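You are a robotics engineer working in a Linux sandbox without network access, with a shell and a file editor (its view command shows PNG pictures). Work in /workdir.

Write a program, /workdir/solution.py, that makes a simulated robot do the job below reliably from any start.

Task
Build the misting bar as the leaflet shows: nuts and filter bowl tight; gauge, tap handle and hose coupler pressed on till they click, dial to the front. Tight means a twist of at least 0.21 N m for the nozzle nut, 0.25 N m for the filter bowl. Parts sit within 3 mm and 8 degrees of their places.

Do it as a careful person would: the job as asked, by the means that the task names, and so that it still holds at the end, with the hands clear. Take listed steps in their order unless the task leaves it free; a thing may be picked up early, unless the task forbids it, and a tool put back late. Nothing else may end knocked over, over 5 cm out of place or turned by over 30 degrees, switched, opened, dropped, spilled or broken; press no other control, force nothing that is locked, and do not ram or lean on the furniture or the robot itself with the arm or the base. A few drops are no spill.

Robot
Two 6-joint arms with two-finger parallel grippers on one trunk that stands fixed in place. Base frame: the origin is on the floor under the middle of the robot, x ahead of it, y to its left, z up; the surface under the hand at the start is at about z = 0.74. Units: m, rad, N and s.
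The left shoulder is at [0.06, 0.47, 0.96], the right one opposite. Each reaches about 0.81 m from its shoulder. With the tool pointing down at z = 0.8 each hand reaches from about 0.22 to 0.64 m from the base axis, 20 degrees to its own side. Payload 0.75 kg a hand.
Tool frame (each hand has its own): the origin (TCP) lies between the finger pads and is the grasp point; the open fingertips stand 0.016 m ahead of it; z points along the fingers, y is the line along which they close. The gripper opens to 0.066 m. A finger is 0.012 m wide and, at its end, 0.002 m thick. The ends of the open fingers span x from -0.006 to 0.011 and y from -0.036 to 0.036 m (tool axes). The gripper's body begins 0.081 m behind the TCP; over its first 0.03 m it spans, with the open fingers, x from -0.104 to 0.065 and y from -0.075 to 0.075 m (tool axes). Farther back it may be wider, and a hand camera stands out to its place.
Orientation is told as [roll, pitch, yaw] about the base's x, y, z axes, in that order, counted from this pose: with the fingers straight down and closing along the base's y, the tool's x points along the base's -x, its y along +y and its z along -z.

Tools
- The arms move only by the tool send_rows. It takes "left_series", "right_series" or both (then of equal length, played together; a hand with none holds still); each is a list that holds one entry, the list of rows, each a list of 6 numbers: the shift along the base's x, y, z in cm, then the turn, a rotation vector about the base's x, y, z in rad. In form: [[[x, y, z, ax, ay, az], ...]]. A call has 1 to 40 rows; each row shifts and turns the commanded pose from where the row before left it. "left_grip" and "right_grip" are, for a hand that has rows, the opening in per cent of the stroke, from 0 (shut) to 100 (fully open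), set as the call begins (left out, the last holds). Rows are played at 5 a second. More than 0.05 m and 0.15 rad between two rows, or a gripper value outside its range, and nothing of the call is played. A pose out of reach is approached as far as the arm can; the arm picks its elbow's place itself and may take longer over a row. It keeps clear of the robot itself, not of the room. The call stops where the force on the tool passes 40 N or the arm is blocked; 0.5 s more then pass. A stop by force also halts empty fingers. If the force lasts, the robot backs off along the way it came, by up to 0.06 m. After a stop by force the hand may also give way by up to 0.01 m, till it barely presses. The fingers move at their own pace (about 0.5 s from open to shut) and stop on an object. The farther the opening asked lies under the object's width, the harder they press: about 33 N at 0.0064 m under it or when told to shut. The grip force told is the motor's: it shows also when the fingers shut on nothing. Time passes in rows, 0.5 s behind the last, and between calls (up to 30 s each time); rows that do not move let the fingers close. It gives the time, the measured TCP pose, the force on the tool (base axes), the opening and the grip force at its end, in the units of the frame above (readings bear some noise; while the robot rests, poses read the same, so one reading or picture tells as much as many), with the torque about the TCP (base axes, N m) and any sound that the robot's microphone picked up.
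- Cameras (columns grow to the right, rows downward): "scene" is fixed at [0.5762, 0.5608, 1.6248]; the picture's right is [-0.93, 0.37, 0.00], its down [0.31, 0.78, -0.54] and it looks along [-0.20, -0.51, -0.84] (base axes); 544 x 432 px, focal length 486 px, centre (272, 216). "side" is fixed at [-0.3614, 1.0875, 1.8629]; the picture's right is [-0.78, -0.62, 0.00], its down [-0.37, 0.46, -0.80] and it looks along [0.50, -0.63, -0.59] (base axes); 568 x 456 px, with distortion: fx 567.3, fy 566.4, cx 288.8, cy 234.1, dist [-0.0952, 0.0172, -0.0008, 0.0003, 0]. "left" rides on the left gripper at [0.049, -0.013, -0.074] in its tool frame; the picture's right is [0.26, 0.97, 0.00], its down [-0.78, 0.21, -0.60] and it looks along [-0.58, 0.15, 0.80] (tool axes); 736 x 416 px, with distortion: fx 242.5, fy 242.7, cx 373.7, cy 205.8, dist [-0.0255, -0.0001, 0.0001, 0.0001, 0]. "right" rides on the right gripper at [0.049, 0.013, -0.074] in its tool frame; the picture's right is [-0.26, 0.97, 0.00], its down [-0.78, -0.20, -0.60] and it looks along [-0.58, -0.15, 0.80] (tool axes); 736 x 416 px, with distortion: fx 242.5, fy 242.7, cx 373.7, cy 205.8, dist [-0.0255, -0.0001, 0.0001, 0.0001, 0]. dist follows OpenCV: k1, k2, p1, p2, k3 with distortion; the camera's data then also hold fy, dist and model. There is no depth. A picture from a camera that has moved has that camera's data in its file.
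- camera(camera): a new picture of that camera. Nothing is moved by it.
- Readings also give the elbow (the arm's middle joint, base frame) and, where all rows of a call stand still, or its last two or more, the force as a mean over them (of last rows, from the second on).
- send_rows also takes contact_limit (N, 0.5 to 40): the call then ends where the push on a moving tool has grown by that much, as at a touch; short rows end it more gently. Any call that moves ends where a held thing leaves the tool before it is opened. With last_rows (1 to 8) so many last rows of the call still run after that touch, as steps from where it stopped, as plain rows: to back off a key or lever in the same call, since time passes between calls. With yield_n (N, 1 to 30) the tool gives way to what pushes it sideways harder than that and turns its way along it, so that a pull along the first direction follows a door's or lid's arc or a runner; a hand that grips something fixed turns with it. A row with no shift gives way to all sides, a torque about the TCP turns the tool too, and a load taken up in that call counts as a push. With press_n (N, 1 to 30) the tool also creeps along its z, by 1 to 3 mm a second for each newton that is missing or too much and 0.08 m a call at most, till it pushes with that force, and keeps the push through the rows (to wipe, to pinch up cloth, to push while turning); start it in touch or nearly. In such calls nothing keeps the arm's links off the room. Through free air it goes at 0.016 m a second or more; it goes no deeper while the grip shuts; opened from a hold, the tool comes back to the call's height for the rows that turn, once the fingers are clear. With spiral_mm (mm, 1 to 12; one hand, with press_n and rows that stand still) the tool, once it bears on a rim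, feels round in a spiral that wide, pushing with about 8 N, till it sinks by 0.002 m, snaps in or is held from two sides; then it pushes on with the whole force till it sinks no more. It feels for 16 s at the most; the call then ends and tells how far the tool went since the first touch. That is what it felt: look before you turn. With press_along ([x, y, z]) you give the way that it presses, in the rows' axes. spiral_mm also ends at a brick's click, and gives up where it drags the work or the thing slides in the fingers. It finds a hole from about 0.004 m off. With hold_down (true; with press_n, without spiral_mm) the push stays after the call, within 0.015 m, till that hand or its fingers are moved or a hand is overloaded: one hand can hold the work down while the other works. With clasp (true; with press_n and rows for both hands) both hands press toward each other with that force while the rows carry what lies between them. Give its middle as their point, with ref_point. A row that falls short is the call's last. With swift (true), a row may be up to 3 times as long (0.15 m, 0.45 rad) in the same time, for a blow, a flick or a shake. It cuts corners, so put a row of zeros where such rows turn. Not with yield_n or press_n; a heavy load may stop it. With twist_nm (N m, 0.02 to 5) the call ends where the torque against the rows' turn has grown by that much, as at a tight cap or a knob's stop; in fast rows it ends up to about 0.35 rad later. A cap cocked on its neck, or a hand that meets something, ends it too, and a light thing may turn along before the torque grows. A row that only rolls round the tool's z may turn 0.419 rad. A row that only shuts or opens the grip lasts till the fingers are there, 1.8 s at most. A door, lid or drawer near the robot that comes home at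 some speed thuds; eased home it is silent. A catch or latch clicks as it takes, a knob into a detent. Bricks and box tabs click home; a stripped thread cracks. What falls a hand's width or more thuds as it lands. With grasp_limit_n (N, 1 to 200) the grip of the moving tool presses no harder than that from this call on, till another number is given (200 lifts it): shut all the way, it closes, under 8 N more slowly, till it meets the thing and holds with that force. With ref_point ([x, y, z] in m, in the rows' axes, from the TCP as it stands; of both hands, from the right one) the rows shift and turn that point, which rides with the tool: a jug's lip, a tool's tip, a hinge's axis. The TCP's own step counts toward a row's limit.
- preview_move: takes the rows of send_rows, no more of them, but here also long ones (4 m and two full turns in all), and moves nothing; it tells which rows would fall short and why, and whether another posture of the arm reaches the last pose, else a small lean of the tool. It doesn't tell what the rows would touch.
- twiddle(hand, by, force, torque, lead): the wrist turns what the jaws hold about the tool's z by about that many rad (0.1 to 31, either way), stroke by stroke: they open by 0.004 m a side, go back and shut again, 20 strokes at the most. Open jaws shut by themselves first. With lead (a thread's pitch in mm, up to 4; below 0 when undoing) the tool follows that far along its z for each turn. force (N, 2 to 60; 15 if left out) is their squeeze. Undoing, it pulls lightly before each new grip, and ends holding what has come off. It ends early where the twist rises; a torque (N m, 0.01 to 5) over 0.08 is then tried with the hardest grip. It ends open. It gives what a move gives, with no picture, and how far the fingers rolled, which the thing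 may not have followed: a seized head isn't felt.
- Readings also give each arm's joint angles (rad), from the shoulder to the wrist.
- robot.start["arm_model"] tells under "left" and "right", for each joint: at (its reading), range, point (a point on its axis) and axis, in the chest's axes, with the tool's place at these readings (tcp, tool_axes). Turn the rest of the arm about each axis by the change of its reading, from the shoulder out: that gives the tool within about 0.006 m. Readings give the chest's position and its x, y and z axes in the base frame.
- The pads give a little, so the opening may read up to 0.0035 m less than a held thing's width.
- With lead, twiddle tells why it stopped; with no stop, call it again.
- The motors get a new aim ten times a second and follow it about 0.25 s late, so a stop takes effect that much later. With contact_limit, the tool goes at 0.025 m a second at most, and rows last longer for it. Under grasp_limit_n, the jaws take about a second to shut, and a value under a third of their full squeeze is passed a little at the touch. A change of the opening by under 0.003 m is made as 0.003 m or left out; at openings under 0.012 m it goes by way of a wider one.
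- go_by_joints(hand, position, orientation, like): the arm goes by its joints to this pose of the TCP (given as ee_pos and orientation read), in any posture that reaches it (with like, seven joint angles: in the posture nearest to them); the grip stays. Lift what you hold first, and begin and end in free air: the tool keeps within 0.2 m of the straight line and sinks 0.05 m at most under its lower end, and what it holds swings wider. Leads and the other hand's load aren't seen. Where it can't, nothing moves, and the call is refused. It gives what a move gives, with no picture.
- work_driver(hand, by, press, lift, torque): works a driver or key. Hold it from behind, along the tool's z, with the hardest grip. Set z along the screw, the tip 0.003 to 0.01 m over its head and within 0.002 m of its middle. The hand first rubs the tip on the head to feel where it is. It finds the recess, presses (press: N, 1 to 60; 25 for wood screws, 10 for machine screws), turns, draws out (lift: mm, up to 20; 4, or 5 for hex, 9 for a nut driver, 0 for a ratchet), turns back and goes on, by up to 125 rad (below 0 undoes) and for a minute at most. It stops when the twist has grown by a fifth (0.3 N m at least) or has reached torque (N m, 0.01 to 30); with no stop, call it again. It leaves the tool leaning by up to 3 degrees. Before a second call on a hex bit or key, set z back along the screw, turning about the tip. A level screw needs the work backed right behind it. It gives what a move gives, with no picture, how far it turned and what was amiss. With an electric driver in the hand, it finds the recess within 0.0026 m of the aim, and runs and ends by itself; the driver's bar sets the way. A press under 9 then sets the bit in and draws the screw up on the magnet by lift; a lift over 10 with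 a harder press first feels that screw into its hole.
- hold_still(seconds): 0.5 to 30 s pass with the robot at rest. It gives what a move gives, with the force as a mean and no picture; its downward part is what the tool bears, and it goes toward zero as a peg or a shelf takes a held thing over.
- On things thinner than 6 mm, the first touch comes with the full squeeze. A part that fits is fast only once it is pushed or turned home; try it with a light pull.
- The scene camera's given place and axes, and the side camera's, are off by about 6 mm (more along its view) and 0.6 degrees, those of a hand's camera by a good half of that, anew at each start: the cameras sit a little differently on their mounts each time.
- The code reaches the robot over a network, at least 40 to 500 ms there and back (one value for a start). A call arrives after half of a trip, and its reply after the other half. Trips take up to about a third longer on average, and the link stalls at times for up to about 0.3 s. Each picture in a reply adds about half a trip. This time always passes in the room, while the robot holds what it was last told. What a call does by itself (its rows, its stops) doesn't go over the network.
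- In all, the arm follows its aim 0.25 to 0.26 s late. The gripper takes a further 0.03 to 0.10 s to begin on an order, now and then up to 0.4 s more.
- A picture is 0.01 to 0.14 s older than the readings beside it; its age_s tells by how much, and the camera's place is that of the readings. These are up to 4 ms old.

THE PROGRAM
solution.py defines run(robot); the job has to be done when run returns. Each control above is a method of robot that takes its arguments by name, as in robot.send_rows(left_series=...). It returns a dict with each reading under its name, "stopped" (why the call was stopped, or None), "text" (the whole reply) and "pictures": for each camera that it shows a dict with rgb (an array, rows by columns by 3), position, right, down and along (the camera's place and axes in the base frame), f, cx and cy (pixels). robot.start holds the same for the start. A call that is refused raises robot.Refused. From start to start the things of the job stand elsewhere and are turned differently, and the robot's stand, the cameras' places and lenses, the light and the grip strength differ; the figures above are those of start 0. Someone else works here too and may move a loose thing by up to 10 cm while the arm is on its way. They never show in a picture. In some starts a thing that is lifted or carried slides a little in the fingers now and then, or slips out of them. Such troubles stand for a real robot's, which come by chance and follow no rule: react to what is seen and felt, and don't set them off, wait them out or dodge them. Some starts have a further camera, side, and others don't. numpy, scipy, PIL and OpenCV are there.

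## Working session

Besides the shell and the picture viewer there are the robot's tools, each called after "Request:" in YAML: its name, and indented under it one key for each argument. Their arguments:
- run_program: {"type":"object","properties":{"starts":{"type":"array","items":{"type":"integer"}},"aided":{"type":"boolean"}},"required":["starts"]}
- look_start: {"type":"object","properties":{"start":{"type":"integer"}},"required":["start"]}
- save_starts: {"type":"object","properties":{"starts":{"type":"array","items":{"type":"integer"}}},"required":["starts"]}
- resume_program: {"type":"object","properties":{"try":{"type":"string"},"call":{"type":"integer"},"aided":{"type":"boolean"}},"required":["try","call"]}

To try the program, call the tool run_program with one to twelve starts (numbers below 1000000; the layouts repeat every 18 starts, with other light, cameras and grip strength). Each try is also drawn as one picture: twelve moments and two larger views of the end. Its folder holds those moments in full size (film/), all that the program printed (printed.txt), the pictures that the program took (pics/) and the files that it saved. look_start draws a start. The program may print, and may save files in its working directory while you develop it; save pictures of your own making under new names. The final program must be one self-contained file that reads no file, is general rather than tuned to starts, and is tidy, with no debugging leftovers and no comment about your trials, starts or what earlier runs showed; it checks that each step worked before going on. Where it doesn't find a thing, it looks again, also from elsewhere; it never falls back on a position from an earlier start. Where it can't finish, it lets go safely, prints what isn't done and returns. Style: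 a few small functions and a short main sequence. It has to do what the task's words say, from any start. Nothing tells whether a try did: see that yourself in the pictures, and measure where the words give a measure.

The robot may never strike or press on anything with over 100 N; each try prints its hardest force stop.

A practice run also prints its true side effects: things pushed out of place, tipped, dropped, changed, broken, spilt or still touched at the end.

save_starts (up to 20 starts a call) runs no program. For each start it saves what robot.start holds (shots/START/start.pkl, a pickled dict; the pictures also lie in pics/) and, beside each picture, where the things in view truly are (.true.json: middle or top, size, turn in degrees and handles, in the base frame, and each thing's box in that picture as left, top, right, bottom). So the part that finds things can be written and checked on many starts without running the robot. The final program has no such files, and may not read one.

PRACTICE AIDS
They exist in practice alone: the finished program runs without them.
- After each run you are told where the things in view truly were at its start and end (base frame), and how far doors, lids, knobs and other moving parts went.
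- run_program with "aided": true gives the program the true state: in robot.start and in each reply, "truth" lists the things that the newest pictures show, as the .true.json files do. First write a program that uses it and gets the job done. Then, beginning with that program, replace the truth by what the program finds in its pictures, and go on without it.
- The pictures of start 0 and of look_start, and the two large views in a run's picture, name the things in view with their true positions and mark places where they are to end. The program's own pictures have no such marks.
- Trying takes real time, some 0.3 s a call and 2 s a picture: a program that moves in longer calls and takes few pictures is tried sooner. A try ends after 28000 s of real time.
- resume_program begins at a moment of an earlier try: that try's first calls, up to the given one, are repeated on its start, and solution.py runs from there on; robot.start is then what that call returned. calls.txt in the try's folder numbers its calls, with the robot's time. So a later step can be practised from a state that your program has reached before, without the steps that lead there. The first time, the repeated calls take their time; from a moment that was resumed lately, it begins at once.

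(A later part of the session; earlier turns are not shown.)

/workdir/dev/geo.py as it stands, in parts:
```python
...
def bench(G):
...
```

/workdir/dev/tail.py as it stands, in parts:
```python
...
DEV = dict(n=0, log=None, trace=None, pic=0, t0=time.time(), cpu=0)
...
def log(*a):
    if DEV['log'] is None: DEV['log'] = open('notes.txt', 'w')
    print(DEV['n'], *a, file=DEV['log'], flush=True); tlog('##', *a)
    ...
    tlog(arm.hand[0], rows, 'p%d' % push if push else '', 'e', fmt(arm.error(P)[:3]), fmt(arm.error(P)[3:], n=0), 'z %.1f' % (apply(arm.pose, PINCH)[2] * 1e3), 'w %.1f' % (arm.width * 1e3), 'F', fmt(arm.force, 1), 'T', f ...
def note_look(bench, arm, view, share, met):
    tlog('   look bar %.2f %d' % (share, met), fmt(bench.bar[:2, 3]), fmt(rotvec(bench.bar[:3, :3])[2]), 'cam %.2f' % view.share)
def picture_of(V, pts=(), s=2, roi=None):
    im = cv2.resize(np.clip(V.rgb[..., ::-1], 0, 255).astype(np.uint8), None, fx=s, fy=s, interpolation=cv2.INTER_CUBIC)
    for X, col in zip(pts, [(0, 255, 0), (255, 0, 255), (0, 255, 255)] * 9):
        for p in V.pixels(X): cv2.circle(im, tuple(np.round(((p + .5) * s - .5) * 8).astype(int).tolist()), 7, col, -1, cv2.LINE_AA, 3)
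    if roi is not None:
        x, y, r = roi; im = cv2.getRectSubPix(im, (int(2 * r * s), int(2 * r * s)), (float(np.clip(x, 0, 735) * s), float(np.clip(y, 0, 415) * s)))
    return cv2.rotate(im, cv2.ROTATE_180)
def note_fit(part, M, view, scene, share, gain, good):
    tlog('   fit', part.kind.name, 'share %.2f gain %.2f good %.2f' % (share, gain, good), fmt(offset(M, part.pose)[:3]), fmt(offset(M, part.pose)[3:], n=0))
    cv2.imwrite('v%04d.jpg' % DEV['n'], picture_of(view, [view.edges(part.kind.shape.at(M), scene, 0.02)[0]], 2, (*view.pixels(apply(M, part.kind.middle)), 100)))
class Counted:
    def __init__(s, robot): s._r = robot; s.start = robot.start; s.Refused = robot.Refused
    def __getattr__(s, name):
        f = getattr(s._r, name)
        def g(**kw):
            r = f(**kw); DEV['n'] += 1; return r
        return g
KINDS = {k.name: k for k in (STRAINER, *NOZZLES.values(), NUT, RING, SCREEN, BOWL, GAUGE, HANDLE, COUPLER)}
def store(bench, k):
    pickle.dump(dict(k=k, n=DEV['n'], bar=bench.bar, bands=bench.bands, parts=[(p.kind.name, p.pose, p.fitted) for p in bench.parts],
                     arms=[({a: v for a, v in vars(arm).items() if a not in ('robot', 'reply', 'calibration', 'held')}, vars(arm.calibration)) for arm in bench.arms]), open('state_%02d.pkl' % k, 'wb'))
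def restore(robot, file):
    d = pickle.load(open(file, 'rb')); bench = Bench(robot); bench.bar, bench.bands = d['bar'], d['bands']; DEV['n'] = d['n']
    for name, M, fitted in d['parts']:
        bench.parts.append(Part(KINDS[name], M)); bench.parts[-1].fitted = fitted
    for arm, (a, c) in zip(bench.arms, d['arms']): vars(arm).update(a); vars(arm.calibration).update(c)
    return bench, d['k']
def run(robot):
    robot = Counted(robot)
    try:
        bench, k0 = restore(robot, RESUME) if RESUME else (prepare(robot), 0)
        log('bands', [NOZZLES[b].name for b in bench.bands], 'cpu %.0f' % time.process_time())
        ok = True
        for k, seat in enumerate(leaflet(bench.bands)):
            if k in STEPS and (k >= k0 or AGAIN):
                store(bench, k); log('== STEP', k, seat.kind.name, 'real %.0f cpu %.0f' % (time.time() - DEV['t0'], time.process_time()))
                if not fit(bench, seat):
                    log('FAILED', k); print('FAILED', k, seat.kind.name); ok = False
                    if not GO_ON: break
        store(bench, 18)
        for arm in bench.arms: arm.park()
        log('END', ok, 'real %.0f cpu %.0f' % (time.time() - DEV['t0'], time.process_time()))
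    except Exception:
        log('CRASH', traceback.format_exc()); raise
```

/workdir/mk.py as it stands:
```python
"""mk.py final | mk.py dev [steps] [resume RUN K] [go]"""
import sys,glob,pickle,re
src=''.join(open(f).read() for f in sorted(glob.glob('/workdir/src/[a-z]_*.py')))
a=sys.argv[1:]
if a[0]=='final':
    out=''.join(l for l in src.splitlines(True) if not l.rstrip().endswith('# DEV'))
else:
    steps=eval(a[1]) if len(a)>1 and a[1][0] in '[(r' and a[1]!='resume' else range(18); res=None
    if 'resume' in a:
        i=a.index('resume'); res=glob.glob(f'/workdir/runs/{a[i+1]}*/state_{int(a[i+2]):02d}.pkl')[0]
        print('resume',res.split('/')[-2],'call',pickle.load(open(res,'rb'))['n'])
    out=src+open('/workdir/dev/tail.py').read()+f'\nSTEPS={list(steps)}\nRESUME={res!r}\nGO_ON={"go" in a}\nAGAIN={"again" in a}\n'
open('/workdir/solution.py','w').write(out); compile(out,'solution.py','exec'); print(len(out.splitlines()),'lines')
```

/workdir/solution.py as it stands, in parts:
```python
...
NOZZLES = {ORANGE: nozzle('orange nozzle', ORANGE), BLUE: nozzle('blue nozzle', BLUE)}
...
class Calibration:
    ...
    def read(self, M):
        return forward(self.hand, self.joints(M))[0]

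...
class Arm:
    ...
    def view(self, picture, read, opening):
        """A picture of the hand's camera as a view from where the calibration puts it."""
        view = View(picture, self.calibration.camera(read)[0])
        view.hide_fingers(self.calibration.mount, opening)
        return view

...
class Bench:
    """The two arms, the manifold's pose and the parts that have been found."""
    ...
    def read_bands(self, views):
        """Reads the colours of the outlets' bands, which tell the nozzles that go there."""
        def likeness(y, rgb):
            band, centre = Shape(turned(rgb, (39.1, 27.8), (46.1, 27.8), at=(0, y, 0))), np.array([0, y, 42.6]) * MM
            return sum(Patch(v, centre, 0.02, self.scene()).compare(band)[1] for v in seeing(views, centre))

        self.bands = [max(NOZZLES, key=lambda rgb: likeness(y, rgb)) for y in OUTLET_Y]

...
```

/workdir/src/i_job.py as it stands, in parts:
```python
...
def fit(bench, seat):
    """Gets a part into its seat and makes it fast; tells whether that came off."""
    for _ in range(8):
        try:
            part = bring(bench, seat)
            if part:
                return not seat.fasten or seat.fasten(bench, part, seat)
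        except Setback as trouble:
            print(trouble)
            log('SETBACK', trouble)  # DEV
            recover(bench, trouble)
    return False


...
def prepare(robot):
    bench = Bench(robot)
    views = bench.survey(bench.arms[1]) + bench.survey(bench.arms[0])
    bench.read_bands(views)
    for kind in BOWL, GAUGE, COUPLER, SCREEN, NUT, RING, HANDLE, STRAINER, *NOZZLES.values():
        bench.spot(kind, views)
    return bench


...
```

View /workdir/tmp/a.png

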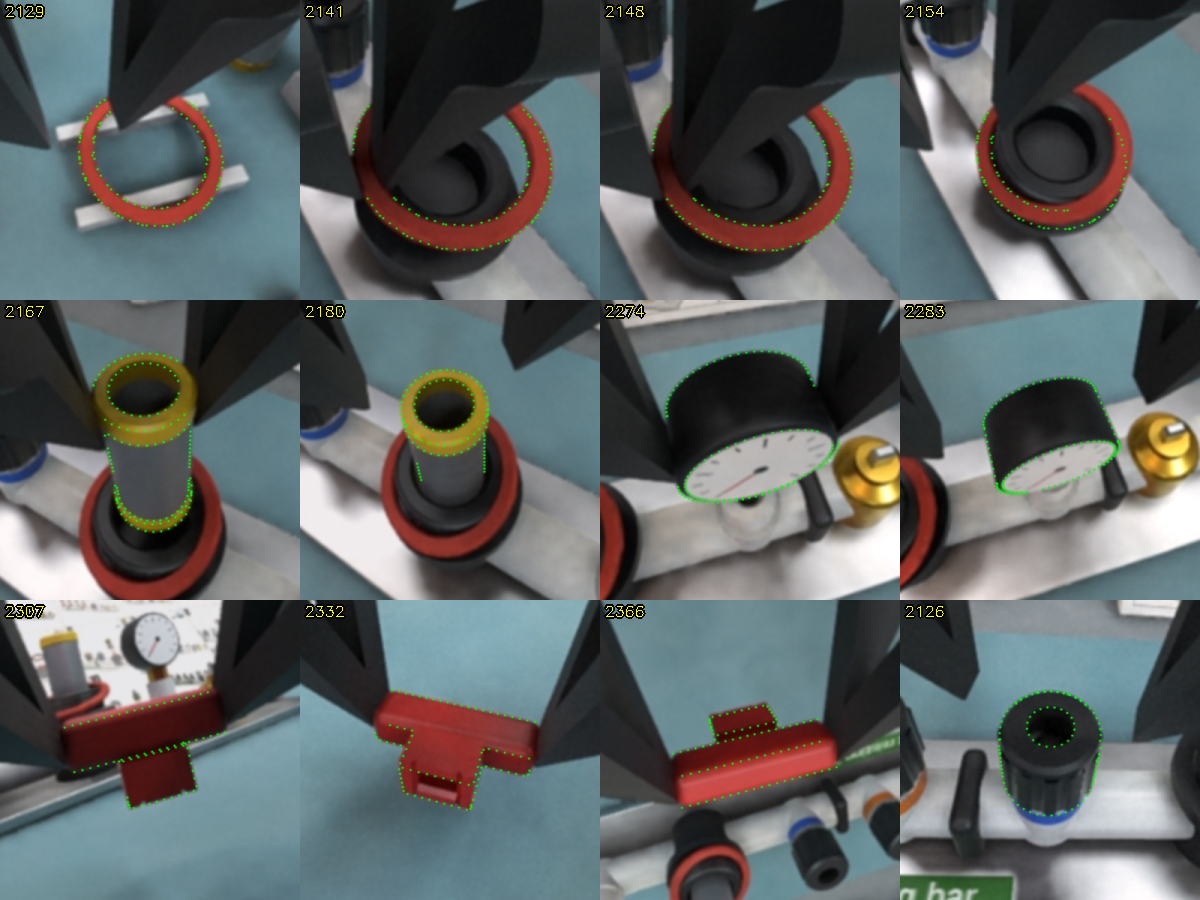

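```bash
cd /workdir && t(){ awk -v a=$1 -v b=$2 '$1>=a && $1<=b' runs/021_start4/trace.txt | grep -v "look\|fit" | cut -c1-130; }; t 1814 1817; t 1914 1922; t 2000 2008; grep -c "out of reach" runs/021_start4/trace.txt; grep "out of reach" runs/021_start4/trace.txt | awk '{printf "%s ",$1}' | cut -c1-400
python - <<'E'
p='/workdir/dev/tail.py'; s=open(p).read()
s=s.replace('''            r = f(**kw); DEV['n'] += 1; return r
''','''            if DEV['n'] > DEV['limit']: raise Abort('call limit')
            r = f(**kw); DEV['n'] += 1
            for p in r.get('pictures', {}).values(): p['call'] = DEV['n']
            if name == 'camera': cv2.imwrite('p%04d.png' % DEV['n'], np.asarray(r['pictures'][kw['camera']]['rgb'])[..., ::-1], [cv2.IMWRITE_PNG_COMPRESSION, 1])
            return r
''')
s=s.replace('class Counted:','''class Abort(Exception): pass
def dump(kind, view, **more):
    if 'dump' not in DEV: DEV['dump'] = open('views.pkl', 'wb')
    pickle.dump(dict(what=kind, lens=view.lens, C=view.C, free=np.packbits(view.free), **more), DEV['dump']); DEV['dump'].flush()
def parts_of(bench): return [(p.kind.name, p.pose, p.fitted) for p in bench.parts]
def setback(trouble):
    log('SETBACK', trouble); DEV['setbacks'] += 1
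    if DEV['setbacks'] > SETBACKS: raise Abort('setbacks')
class Counted:''')
s=s.replace("pic=0,","pic=0, limit=1600, setbacks=0,")
s=s.replace("def note_look(bench, arm, view, share, met):\n","def note_look(bench, arm, view, share, met):\n    dump('look', view, bar=bench.bar, parts=parts_of(bench), hand=arm.hand, read=arm.read, mount=arm.calibration.mount, width=arm.width)\n")
s=s.replace("    except Exception:\n        log('CRASH'","    except Abort as e:\n        log('ABORT', e, 'real %.0f cpu %.0f' % (time.time() - DEV['t0'], time.process_time())); print('ABORT', e)\n    except Exception:\n        log('CRASH'")
s=s.replace("DEV['n'] = d['n']","DEV['n'] = d['n']; DEV['limit'] += d['n']")
s=s.replace("    cv2.imwrite('v%04d.jpg'","    cv2.imwrite('v%04d.jpg'")
s=s.replace("x, y, r = roi; im = cv2.getRectSubPix(im,","x, y, r = roi; im = cv2.getRectSubPix(im,").replace("(float(np.clip(x, 0, 735) * s), float(np.clip(y, 0, 415) * s))","(float(np.clip(x, r, 735 - r) * s), float(np.clip(y, r, 415 - r) * s))")
open(p,'w').write(s)
p='/workdir/src/i_job.py'; s=open(p).read()
s=s.replace("log('SETBACK', trouble)  # DEV","setback(trouble)  # DEV")
s=s.replace("    bench.read_bands(views)\n","    [dump('survey', v, share=v.share) for v in views]  # DEV\n    bench.read_bands(views)\n")
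open(p,'w').write(s)
p='/workdir/mk.py'; s=open(p).read()
s=s.replace('''AGAIN={"again" in a}\\n\'''','''AGAIN={"again" in a}\\nSETBACKS={([int(x[2:]) for x in a if x.startswith("s=")]+[3])[0]}\\n\'''')
open(p,'w').write(s)
E
python mk.py dev "[]" && cat >> solution.py <<'E'
def spot_none(self,kind,views): pass
Bench.spot=spot_none
_run=run
def run(robot):
    robot=Counted(robot); t=time.time(); bench=prepare(robot); store(bench,0); log('real',time.time()-t,'started',t%10000,[NOZZLES[b].name for b in bench.bands])
E
df -h /workdir | tail -1; du -sh runs/021_start4; free -m
```

```text
1814 l 2  e [0.3 0.7 0.1] [-2 1 -17] z 62.7 w 28.4 F [0.0 0.4 -0.5] T [-0.07 -0.19 0.06] 
1815 l 1 p8 e [0.2 0.6 0.1] [-2 1 -17] z 62.7 w 28.4 F [0.3 0.2 7.6] T [-0.01 -0.17 0.11] 
1816 l 3 p8 e [0.1 0.5 0.2] [-1 -1 -45] z 62.6 w 28.4 F [1.4 -0.0 9.7] T [0.12 0.00 0.28] 
1817 l 3 p8 e [0.2 0.5 0.2] [1 -1 -59] z 62.6 w 28.4 F [0.2 -0.2 9.2] T [-0.20 -0.36 0.39] 
1817 ##    turned 19.20 True True
1914 l 2  e [-0.1 -1.0 -0.1] [0 0 -11] z 62.9 w 28.8 F [1.7 -1.7 -2.7] T [-0.01 0.13 0.03] 
1915 l 1 p8 e [-0.3 -1.1 -0.1] [0 0 -13] z 62.9 w 28.8 F [2.3 -1.9 7.9] T [-0.08 0.10 0.01] 
1916 l 3 p8 e [-0.3 -1.0 0.0] [-1 -4 -42] z 62.8 w 28.8 F [-0.1 -0.7 8.5] T [-0.17 -0.27 0.28] 
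1917 l 3 p8 e [-0.7 -0.8 0.1] [-0 -3 -49] z 62.7 w 28.8 F [0.3 -0.3 8.7] T [-0.19 -0.30 0.30] 
1918 l 3 p8 e [-0.7 -0.7 0.1] [-2 -5 -46] z 62.7 w 28.8 F [-3.0 2.5 6.6] T [-0.14 -0.22 0.25] 
1919 l 3 p8 e [-0.7 -0.6 0.3] [-3 -6 -48] z 62.5 w 28.8 F [-3.9 2.4 6.3] T [-0.09 -0.11 0.30] 
1920 l 3 p8 e [-0.3 -0.1 0.6] [1 -7 -35] z 62.2 w 28.6 F [-1.6 0.8 6.7] T [0.05 0.04 0.21] 
1921 l 3 p8 e [-0.3 -0.1 0.8] [-1 -11 -42] z 62.0 w 28.4 F [-3.6 2.2 5.4] T [-0.01 0.04 0.30] 
1922 l 3 p8 e [-0.5 -0.4 1.0] [1 -12 -59] z 61.9 w 28.2 F [-1.8 0.3 4.8] T [0.09 0.01 0.45] 
1922 ##    turned 19.27 True True
2000 l 1  e [-0.7 0.4 -1.2] [2 4 -10] z 64.0 w 46.2 F [3.6 -4.1 -0.1] T [-0.03 -0.02 0.01] 
2001 l 2  e [-0.2 0.2 -1.3] [1 2 -9] z 64.1 w 28.8 F [2.3 -2.7 -0.7] T [-0.16 -0.14 0.05] 
2002 l 1 p8 e [-0.4 0.1 -1.2] [3 4 -9] z 64.0 w 28.8 F [-2.0 3.1 12.4] T [0.06 -0.05 0.04] 
2003 l 3 p8 e [-0.3 0.1 -0.9] [3 2 -33] z 63.7 w 28.6 F [-1.8 2.5 12.2] T [-0.05 -0.08 0.20] 
2004 l 3 p8 e [-0.2 -0.4 -0.7] [4 2 -22] z 63.5 w 28.4 F [1.9 -1.8 10.2] T [-0.03 -0.15 0.15] 
2005 l 3 p8 e [-0.1 -0.3 -0.5] [2 -2 -38] z 63.3 w 28.2 F [-1.1 1.2 8.7] T [0.09 0.13 0.32] 
2006 l 3 p8 e [-0.1 -0.2 -0.5] [1 -2 -37] z 63.3 w 28.2 F [-4.0 3.8 7.4] T [-0.10 0.02 0.26] 
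2007 l 3 p8 e [-0.2 -0.3 -0.3] [0 -3 -47] z 63.1 w 28.2 F [-3.9 3.5 6.5] T [-0.08 -0.16 0.37] 
2008 l 3 p8 e [-0.3 -0.3 -0.1] [-1 -4 -75] z 62.9 w 28.2 F [-1.9 2.6 6.7] T [-0.08 -0.09 0.53] 
2008 ##    turned 19.24 True True
34
2306 2308 2309 2310 2311 2312 2313 2365 2367 2368 2369 2370 2371 2372 2383 2398 2417 2437 2473 2482 2502 2519 2536 2640 2705 2745 2813 2855 2966 3037 3082 3156 3202 3325 
1528 lines
/dev/vda        252G  2.4G   79G   3% /
442M	runs/021_start4
               total        used        free      shared  buff/cache   available
Mem:            3984         339        3667          13         204        3645
Swap:              0           0           0
```

Request:
run_program:
  starts: [0,1,2,3,5,6,7,8,9]

```text
start 0: the program ran to its end; ended at 61 s after 22 calls; force stops 0; side effects: none; picture: runs/022_start0/film.png
truly, at the start (base frame, m): misting manifold middle [0.545, -0.08, 0.78], turned -90.0 degrees; tip strainer middle [0.39, 0.259, 0.762], turned 159.0 degrees; misting nozzle middle [0.377, 0.158, 0.76], turned -176.0 degrees; tip strainer middle [0.437, 0.237, 0.76], turned 154.0 degrees; misting nozzle middle [0.431, 0.154, 0.76], turned -37.0 degrees; tip strainer middle [0.565, 0.238, 0.761], turned 68.0 degrees; misting nozzle middle [0.361, 0.212, 0.76], turned -118.0 degrees; tip strainer middle [0.647, 0.194, 0.762], turned 134.0 degrees; misting nozzle middle [0.591, 0.298, 0.76], turned 14.0 degrees; sealing ring middle [0.515, -0.38, 0.759], turned -90.0 degrees; filter screen middle [0.583, -0.562, 0.767], turned 117.0 degrees; nozzle nut middle [0.432, 0.356, 0.761], turned -164.0 degrees; nozzle nut middle [0.48, 0.322, 0.761], turned -90.0 degrees; nozzle nut middle [0.54, 0.322, 0.761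], turned -90.0 degrees; nozzle nut middle [0.638, 0.312, 0.761], turned 12.0 degrees; filter bowl middle [0.637, -0.355, 0.776], turned 174.0 degrees
truly, at the end (base frame, m): misting manifold middle [0.545, -0.08, 0.78], turned -90.0 degrees; tip strainer middle [0.39, 0.259, 0.762], turned 159.0 degrees; misting nozzle middle [0.377, 0.158, 0.76], turned -176.0 degrees; tip strainer middle [0.437, 0.237, 0.76], turned 154.0 degrees; misting nozzle middle [0.431, 0.154, 0.76], turned -37.0 degrees; tip strainer middle [0.565, 0.238, 0.761], turned 68.0 degrees; misting nozzle middle [0.361, 0.212, 0.76], turned -118.0 degrees; tip strainer middle [0.647, 0.194, 0.762], turned 134.0 degrees; misting nozzle middle [0.591, 0.298, 0.76], turned 14.0 degrees; sealing ring middle [0.515, -0.38, 0.759], turned -90.0 degrees; filter screen middle [0.583, -0.562, 0.767], turned 117.0 degrees; nozzle nut middle [0.432, 0.356, 0.761], turned -164.0 degrees; nozzle nut middle [0.48, 0.322, 0.761], turned -90.0 degrees; nozzle nut middle [0.54, 0.322, 0.761], turned -90.0 degrees; nozzle nut middle [0.638, 0.312, 0.761], turned 12.0 degrees; filter bowl middle [0.637, -0.355, 0.776], turned 174.0 degrees

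start 1: the program ran to its end; ended at 67 s after 22 calls; force stops 0; side effects: none; picture: runs/022_start1/film.png
truly, at the start (base frame, m): misting manifold middle [0.498, -0.022, 0.78], turned -90.0 degrees; tip strainer middle [0.354, 0.294, 0.762], turned -147.0 degrees; misting nozzle middle [0.472, 0.288, 0.76], turned -99.0 degrees; tip strainer middle [0.597, 0.305, 0.762], turned 137.0 degrees; misting nozzle middle [0.411, 0.23, 0.76], turned 1.0 degrees; tip strainer middle [0.326, 0.353, 0.762], turned 107.0 degrees; misting nozzle middle [0.513, 0.297, 0.76], turned -49.0 degrees; tip strainer middle [0.594, 0.234, 0.762], turned -72.0 degrees; misting nozzle middle [0.45, 0.389, 0.76], turned 113.0 degrees; sealing ring middle [0.471, -0.322, 0.759], turned -90.0 degrees; filter screen middle [0.571, -0.504, 0.767], turned -98.0 degrees; nozzle nut middle [0.333, 0.4, 0.761], turned -59.0 degrees; nozzle nut middle [0.303, 0.291, 0.761], turned -110.0 degrees; nozzle nut middle [0.501, 0.375, 0.761], turned -172.0 degrees; nozzle nut middle [0.583, 0.385, 0.761], turned -30.0 degrees; filter bowl middle [0.59, -0.34, 0.776], turned 79.0 degrees
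truly, at the end (base frame, m): misting manifold middle [0.498, -0.022, 0.78], turned -90.0 degrees; tip strainer middle [0.354, 0.294, 0.762], turned -147.0 degrees; misting nozzle middle [0.472, 0.288, 0.76], turned -99.0 degrees; tip strainer middle [0.597, 0.305, 0.762], turned 137.0 degrees; misting nozzle middle [0.411, 0.23, 0.76], turned 1.0 degrees; tip strainer middle [0.326, 0.353, 0.762], turned 107.0 degrees; misting nozzle middle [0.513, 0.297, 0.76], turned -49.0 degrees; tip strainer middle [0.594, 0.234, 0.762], turned -72.0 degrees; misting nozzle middle [0.45, 0.389, 0.76], turned 113.0 degrees; sealing ring middle [0.471, -0.322, 0.759], turned -90.0 degrees; filter screen middle [0.571, -0.504, 0.767], turned -98.0 degrees; nozzle nut middle [0.333, 0.4, 0.761], turned -59.0 degrees; nozzle nut middle [0.303, 0.291, 0.761], turned -110.0 degrees; nozzle nut middle [0.501, 0.375, 0.761], turned -172.0 degrees; nozzle nut middle [0.583, 0.385, 0.761], turned -30.0 degrees; filter bowl middle [0.59, -0.34, 0.776], turned 79.0 degrees

start 2: the program ran to its end; ended at 60 s after 22 calls; force stops 0; side effects: none; picture: runs/022_start2/film.png
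truly, at the start (base frame, m): misting manifold middle [0.495, -0.08, 0.78], turned -90.0 degrees; tip strainer middle [0.346, 0.163, 0.762], turned -74.0 degrees; misting nozzle middle [0.324, 0.311, 0.76], turned 91.0 degrees; tip strainer middle [0.512, 0.241, 0.762], turned 154.0 degrees; misting nozzle middle [0.6, 0.232, 0.76], turned 37.0 degrees; tip strainer middle [0.596, 0.184, 0.762], turned -159.0 degrees; misting nozzle middle [0.319, 0.27, 0.76], turned -158.0 degrees; tip strainer middle [0.473, 0.238, 0.76], turned 67.0 degrees; misting nozzle middle [0.519, 0.298, 0.756], turned 173.0 degrees; sealing ring middle [0.465, -0.38, 0.759], turned -90.0 degrees; filter screen middle [0.52, -0.542, 0.767], turned 62.0 degrees; nozzle nut middle [0.315, 0.21, 0.761], turned -162.0 degrees; nozzle nut middle [0.434, 0.313, 0.761], turned 25.0 degrees; nozzle nut middle [0.49, 0.322, 0.761], turned -90.0 degrees; nozzle nut middle [0.599, 0.292, 0.761], turned 12.0 degrees; filter bowl middle [0.324, -0.367, 0.776], turned 178.0 degrees
truly, at the end (base frame, m): misting manifold middle [0.495, -0.08, 0.78], turned -90.0 degrees; tip strainer middle [0.346, 0.163, 0.762], turned -74.0 degrees; misting nozzle middle [0.324, 0.311, 0.76], turned 91.0 degrees; tip strainer middle [0.512, 0.241, 0.762], turned 154.0 degrees; misting nozzle middle [0.6, 0.232, 0.76], turned 37.0 degrees; tip strainer middle [0.596, 0.184, 0.762], turned -159.0 degrees; misting nozzle middle [0.319, 0.27, 0.76], turned -158.0 degrees; tip strainer middle [0.473, 0.238, 0.76], turned 67.0 degrees; misting nozzle middle [0.519, 0.298, 0.756], turned 173.0 degrees; sealing ring middle [0.465, -0.38, 0.759], turned -90.0 degrees; filter screen middle [0.52, -0.542, 0.767], turned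 62.0 degrees; nozzle nut middle [0.315, 0.21, 0.761], turned -162.0 degrees; nozzle nut middle [0.434, 0.313, 0.761], turned 25.0 degrees; nozzle nut middle [0.49, 0.322, 0.761], turned -90.0 degrees; nozzle nut middle [0.599, 0.292, 0.761], turned 12.0 degrees; filter bowl middle [0.324, -0.367, 0.776], turned 178.0 degrees

start 3: the program ran to its end; ended at 65 s after 22 calls; force stops 0; side effects: none; picture: runs/022_start3/film.png
truly, at the start (base frame, m): misting manifold middle [0.545, -0.03, 0.78], turned -90.0 degrees; tip strainer middle [0.404, 0.221, 0.762], turned 38.0 degrees; misting nozzle middle [0.403, 0.279, 0.759], turned -51.0 degrees; tip strainer middle [0.373, 0.344, 0.762], turned -154.0 degrees; misting nozzle middle [0.463, 0.216, 0.76], turned 15.0 degrees; tip strainer middle [0.497, 0.293, 0.762], turned -52.0 degrees; misting nozzle middle [0.645, 0.241, 0.76], turned 137.0 degrees; tip strainer middle [0.64, 0.382, 0.762], turned 82.0 degrees; misting nozzle middle [0.626, 0.333, 0.76], turned 125.0 degrees; sealing ring middle [0.515, -0.33, 0.759], turned -90.0 degrees; filter screen middle [0.514, -0.516, 0.767], turned 108.0 degrees; nozzle nut middle [0.42, 0.372, 0.761], turned -90.0 degrees; nozzle nut middle [0.359, 0.273, 0.761], turned -171.0 degrees; nozzle nut middle [0.54, 0.372, 0.761], turned -90.0 degrees; nozzle nut middle [0.472, 0.355, 0.761], turned -68.0 degrees; filter bowl middle [0.641, -0.303, 0.776], turned 168.0 degrees
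truly, at the end (base frame, m): misting manifold middle [0.545, -0.03, 0.78], turned -90.0 degrees; tip strainer middle [0.404, 0.221, 0.762], turned 38.0 degrees; misting nozzle middle [0.403, 0.279, 0.759], turned -51.0 degrees; tip strainer middle [0.373, 0.344, 0.762], turned -154.0 degrees; misting nozzle middle [0.463, 0.216, 0.76], turned 15.0 degrees; tip strainer middle [0.497, 0.293, 0.762], turned -52.0 degrees; misting nozzle middle [0.645, 0.241, 0.76], turned 137.0 degrees; tip strainer middle [0.64, 0.382, 0.762], turned 82.0 degrees; misting nozzle middle [0.626, 0.333, 0.76], turned 125.0 degrees; sealing ring middle [0.515, -0.33, 0.759], turned -90.0 degrees; filter screen middle [0.514, -0.516, 0.767], turned 108.0 degrees; nozzle nut middle [0.42, 0.372, 0.761], turned -90.0 degrees; nozzle nut middle [0.359, 0.273, 0.761], turned -171.0 degrees; nozzle nut middle [0.54, 0.372, 0.761], turned -90.0 degrees; nozzle nut middle [0.472, 0.355, 0.761], turned -68.0 degrees; filter bowl middle [0.641, -0.303, 0.776], turned 168.0 degrees

start 5: the program ran to its end; ended at 58 s after 22 calls; force stops 0; side effects: none; picture: runs/022_start5/film.png
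truly, at the start (base frame, m): misting manifold middle [0.445, 0.02, 0.78], turned -90.0 degrees; tip strainer middle [0.531, 0.357, 0.762], turned 106.0 degrees; misting nozzle middle [0.264, 0.417, 0.76], turned 94.0 degrees; tip strainer middle [0.46, 0.413, 0.762], turned 178.0 degrees; misting nozzle middle [0.286, 0.272, 0.76], turned 85.0 degrees; tip strainer middle [0.44, 0.305, 0.765], turned -90.0 degrees; misting nozzle middle [0.279, 0.334, 0.76], turned -73.0 degrees; tip strainer middle [0.5, 0.305, 0.765], turned -90.0 degrees; misting nozzle middle [0.527, 0.399, 0.76], turned -139.0 degrees; sealing ring middle [0.415, -0.28, 0.759], turned -90.0 degrees; filter screen middle [0.446, -0.46, 0.767], turned -138.0 degrees; nozzle nut middle [0.332, 0.272, 0.761], turned 127.0 degrees; nozzle nut middle [0.319, 0.396, 0.761], turned 129.0 degrees; nozzle nut middle [0.463, 0.457, 0.761], turned 60.0 degrees; nozzle nut middle [0.535, 0.444, 0.761], turned -72.0 degrees; filter bowl middle [0.527, -0.237, 0.776], turned -84.0 degrees
truly, at the end (base frame, m): misting manifold middle [0.445, 0.02, 0.78], turned -90.0 degrees; tip strainer middle [0.531, 0.357, 0.762], turned 106.0 degrees; misting nozzle middle [0.264, 0.417, 0.76], turned 94.0 degrees; tip strainer middle [0.46, 0.413, 0.762], turned 178.0 degrees; misting nozzle middle [0.286, 0.272, 0.76], turned 85.0 degrees; tip strainer middle [0.44, 0.305, 0.765], turned -90.0 degrees; misting nozzle middle [0.279, 0.334, 0.76], turned -73.0 degrees; tip strainer middle [0.5, 0.305, 0.765], turned -90.0 degrees; misting nozzle middle [0.527, 0.399, 0.76], turned -139.0 degrees; sealing ring middle [0.415, -0.28, 0.759], turned -90.0 degrees; filter screen middle [0.446, -0.46, 0.767], turned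 -138.0 degrees; nozzle nut middle [0.332, 0.272, 0.761], turned 127.0 degrees; nozzle nut middle [0.319, 0.396, 0.761], turned 129.0 degrees; nozzle nut middle [0.463, 0.457, 0.761], turned 60.0 degrees; nozzle nut middle [0.535, 0.444, 0.761], turned -72.0 degrees; filter bowl middle [0.527, -0.237, 0.776], turned -84.0 degrees

start 6: the program ran to its end; ended at 59 s after 22 calls; force stops 0; side effects: none; picture: runs/022_start6/film.png
truly, at the start (base frame, m): misting manifold middle [0.495, -0.03, 0.78], turned -90.0 degrees; tip strainer middle [0.325, 0.332, 0.762], turned 145.0 degrees; misting nozzle middle [0.315, 0.394, 0.76], turned -162.0 degrees; tip strainer middle [0.395, 0.218, 0.756], turned -45.0 degrees; misting nozzle middle [0.582, 0.257, 0.76], turned 30.0 degrees; tip strainer middle [0.363, 0.225, 0.762], turned 171.0 degrees; misting nozzle middle [0.434, 0.405, 0.76], turned -99.0 degrees; tip strainer middle [0.306, 0.233, 0.762], turned 100.0 degrees; misting nozzle middle [0.565, 0.209, 0.76], turned 175.0 degrees; sealing ring middle [0.465, -0.33, 0.759], turned -90.0 degrees; filter screen middle [0.505, -0.41, 0.775], turned 175.0 degrees; nozzle nut middle [0.399, 0.355, 0.761], turned 14.0 degrees; nozzle nut middle [0.509, 0.368, 0.761], turned -158.0 degrees; nozzle nut middle [0.343, 0.284, 0.761], turned -81.0 degrees; nozzle nut middle [0.588, 0.383, 0.761], turned 60.0 degrees; filter bowl middle [0.555, -0.33, 0.776], turned -90.0 degrees
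truly, at the end (base frame, m): misting manifold middle [0.495, -0.03, 0.78], turned -90.0 degrees; tip strainer middle [0.325, 0.332, 0.762], turned 145.0 degrees; misting nozzle middle [0.315, 0.394, 0.76], turned -162.0 degrees; tip strainer middle [0.395, 0.218, 0.756], turned -45.0 degrees; misting nozzle middle [0.582, 0.257, 0.76], turned 30.0 degrees; tip strainer middle [0.363, 0.225, 0.762], turned 171.0 degrees; misting nozzle middle [0.434, 0.405, 0.76], turned -99.0 degrees; tip strainer middle [0.306, 0.233, 0.762], turned 100.0 degrees; misting nozzle middle [0.565, 0.209, 0.76], turned 175.0 degrees; sealing ring middle [0.465, -0.33, 0.759], turned -90.0 degrees; filter screen middle [0.505, -0.41, 0.775], turned 175.0 degrees; nozzle nut middle [0.399, 0.355, 0.761], turned 14.0 degrees; nozzle nut middle [0.509, 0.368, 0.761], turned -158.0 degrees; nozzle nut middle [0.343, 0.284, 0.761], turned -81.0 degrees; nozzle nut middle [0.588, 0.383, 0.761], turned 60.0 degrees; filter bowl middle [0.555, -0.33, 0.776], turned -90.0 degrees

start 7: the program ran to its end; ended at 61 s after 22 calls; force stops 0; side effects: none; picture: runs/022_start7/film.png
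truly, at the start (base frame, m): misting manifold middle [0.495, 0.02, 0.78], turned -90.0 degrees; tip strainer middle [0.48, 0.401, 0.762], turned -153.0 degrees; misting nozzle middle [0.321, 0.253, 0.76], turned -92.0 degrees; tip strainer middle [0.321, 0.458, 0.762], turned 46.0 degrees; misting nozzle middle [0.49, 0.362, 0.764], turned -90.0 degrees; tip strainer middle [0.312, 0.314, 0.762], turned -33.0 degrees; misting nozzle middle [0.533, 0.391, 0.76], turned -148.0 degrees; tip strainer middle [0.599, 0.311, 0.762], turned -69.0 degrees; misting nozzle middle [0.6, 0.364, 0.76], turned -5.0 degrees; sealing ring middle [0.465, -0.28, 0.759], turned -90.0 degrees; filter screen middle [0.473, -0.414, 0.775], turned -78.0 degrees; nozzle nut middle [0.374, 0.391, 0.761], turned 56.0 degrees; nozzle nut middle [0.43, 0.422, 0.761], turned -90.0 degrees; nozzle nut middle [0.364, 0.444, 0.761], turned -5.0 degrees; nozzle nut middle [0.554, 0.447, 0.761], turned 77.0 degrees; filter bowl middle [0.555, -0.28, 0.776], turned -90.0 degrees
truly, at the end (base frame, m): misting manifold middle [0.495, 0.02, 0.78], turned -90.0 degrees; tip strainer middle [0.48, 0.401, 0.762], turned -153.0 degrees; misting nozzle middle [0.321, 0.253, 0.76], turned -92.0 degrees; tip strainer middle [0.321, 0.458, 0.762], turned 46.0 degrees; misting nozzle middle [0.49, 0.362, 0.764], turned -90.0 degrees; tip strainer middle [0.312, 0.314, 0.762], turned -33.0 degrees; misting nozzle middle [0.533, 0.391, 0.76], turned -148.0 degrees; tip strainer middle [0.599, 0.311, 0.762], turned -69.0 degrees; misting nozzle middle [0.6, 0.364, 0.76], turned -5.0 degrees; sealing ring middle [0.465, -0.28, 0.759], turned -90.0 degrees; filter screen middle [0.473, -0.414, 0.775],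 turned -78.0 degrees; nozzle nut middle [0.374, 0.391, 0.761], turned 56.0 degrees; nozzle nut middle [0.43, 0.422, 0.761], turned -90.0 degrees; nozzle nut middle [0.364, 0.444, 0.761], turned -5.0 degrees; nozzle nut middle [0.554, 0.447, 0.761], turned 77.0 degrees; filter bowl middle [0.555, -0.28, 0.776], turned -90.0 degrees

start 8: the program ran to its end; ended at 66 s after 22 calls; force stops 0; side effects: none; picture: runs/022_start8/film.png
truly, at the start (base frame, m): misting manifold middle [0.495, 0.07, 0.78], turned -90.0 degrees; tip strainer middle [0.328, 0.378, 0.756], turned 70.0 degrees; misting nozzle middle [0.437, 0.459, 0.76], turned 144.0 degrees; tip strainer middle [0.402, 0.385, 0.762], turned -56.0 degrees; misting nozzle middle [0.501, 0.388, 0.76], turned 144.0 degrees; tip strainer middle [0.305, 0.387, 0.762], turned 101.0 degrees; misting nozzle middle [0.425, 0.504, 0.76], turned -97.0 degrees; tip strainer middle [0.308, 0.462, 0.762], turned 58.0 degrees; misting nozzle middle [0.59, 0.38, 0.76], turned -4.0 degrees; sealing ring middle [0.465, -0.23, 0.759], turned -90.0 degrees; filter screen middle [0.573, -0.353, 0.775], turned -91.0 degrees; nozzle nut middle [0.315, 0.509, 0.761], turned 109.0 degrees; nozzle nut middle [0.499, 0.468, 0.761], turned -148.0 degrees; nozzle nut middle [0.405, 0.301, 0.761], turned 1.0 degrees; nozzle nut middle [0.55, 0.472, 0.761], turned -90.0 degrees; filter bowl middle [0.555, -0.23, 0.776], turned -90.0 degrees
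truly, at the end (base frame, m): misting manifold middle [0.495, 0.07, 0.78], turned -90.0 degrees; tip strainer middle [0.328, 0.378, 0.756], turned 70.0 degrees; misting nozzle middle [0.437, 0.459, 0.76], turned 144.0 degrees; tip strainer middle [0.402, 0.385, 0.762], turned -56.0 degrees; misting nozzle middle [0.501, 0.388, 0.76], turned 144.0 degrees; tip strainer middle [0.305, 0.387, 0.762], turned 101.0 degrees; misting nozzle middle [0.425, 0.504, 0.76], turned -97.0 degrees; tip strainer middle [0.308, 0.462, 0.762], turned 58.0 degrees; misting nozzle middle [0.59, 0.38, 0.76], turned -4.0 degrees; sealing ring middle [0.465, -0.23, 0.759], turned -90.0 degrees; filter screen middle [0.573, -0.353, 0.775], turned -91.0 degrees; nozzle nut middle [0.315, 0.509, 0.761], turned 109.0 degrees; nozzle nut middle [0.499, 0.468, 0.761], turned -148.0 degrees; nozzle nut middle [0.405, 0.301, 0.761], turned 1.0 degrees; nozzle nut middle [0.55, 0.472, 0.761], turned -90.0 degrees; filter bowl middle [0.555, -0.23, 0.776], turned -90.0 degrees

start 9: the program ran to its end; ended at 67 s after 22 calls; force stops 0; side effects: none; picture: runs/022_start9/film.png
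truly, at the start (base frame, m): misting manifold middle [0.495, -0.03, 0.78], turned -90.0 degrees; tip strainer middle [0.418, 0.211, 0.762], turned -122.0 degrees; misting nozzle middle [0.426, 0.288, 0.759], turned 146.0 degrees; tip strainer middle [0.451, 0.386, 0.762], turned 41.0 degrees; misting nozzle middle [0.375, 0.214, 0.76], turned -175.0 degrees; tip strainer middle [0.429, 0.338, 0.762], turned 107.0 degrees; misting nozzle middle [0.319, 0.29, 0.76], turned -62.0 degrees; tip strainer middle [0.352, 0.334, 0.762], turned 8.0 degrees; misting nozzle middle [0.34, 0.404, 0.76], turned 32.0 degrees; sealing ring middle [0.465, -0.33, 0.759], turned -90.0 degrees; filter screen middle [0.542, -0.514, 0.767], turned -149.0 degrees; nozzle nut middle [0.312, 0.215, 0.761], turned 33.0 degrees; nozzle nut middle [0.597, 0.325, 0.761], turned -111.0 degrees; nozzle nut middle [0.58, 0.404, 0.761], turned -156.0 degrees; nozzle nut middle [0.387, 0.395, 0.761], turned 136.0 degrees; filter bowl middle [0.293, -0.27, 0.776], turned 143.0 degrees
truly, at the end (base frame, m): misting manifold middle [0.495, -0.03, 0.78], turned -90.0 degrees; tip strainer middle [0.418, 0.211, 0.762], turned -122.0 degrees; misting nozzle middle [0.426, 0.288, 0.759], turned 146.0 degrees; tip strainer middle [0.451, 0.386, 0.762], turned 41.0 degrees; misting nozzle middle [0.375, 0.214, 0.76], turned -175.0 degrees; tip strainer middle [0.429, 0.338, 0.762], turned 107.0 degrees; misting nozzle middle [0.319, 0.29, 0.76], turned -62.0 degrees; tip strainer middle [0.352, 0.334, 0.762], turned 8.0 degrees; misting nozzle middle [0.34, 0.404, 0.76], turned 32.0 degrees; sealing ring middle [0.465, -0.33, 0.759], turned -90.0 degrees; filter screen middle [0.542, -0.514, 0.767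], turned -149.0 degrees; nozzle nut middle [0.312, 0.215, 0.761], turned 33.0 degrees; nozzle nut middle [0.597, 0.325, 0.761], turned -111.0 degrees; nozzle nut middle [0.58, 0.404, 0.761], turned -156.0 degrees; nozzle nut middle [0.387, 0.395, 0.761], turned 136.0 degrees; filter bowl middle [0.293, -0.27, 0.776], turned 143.0 degrees
```

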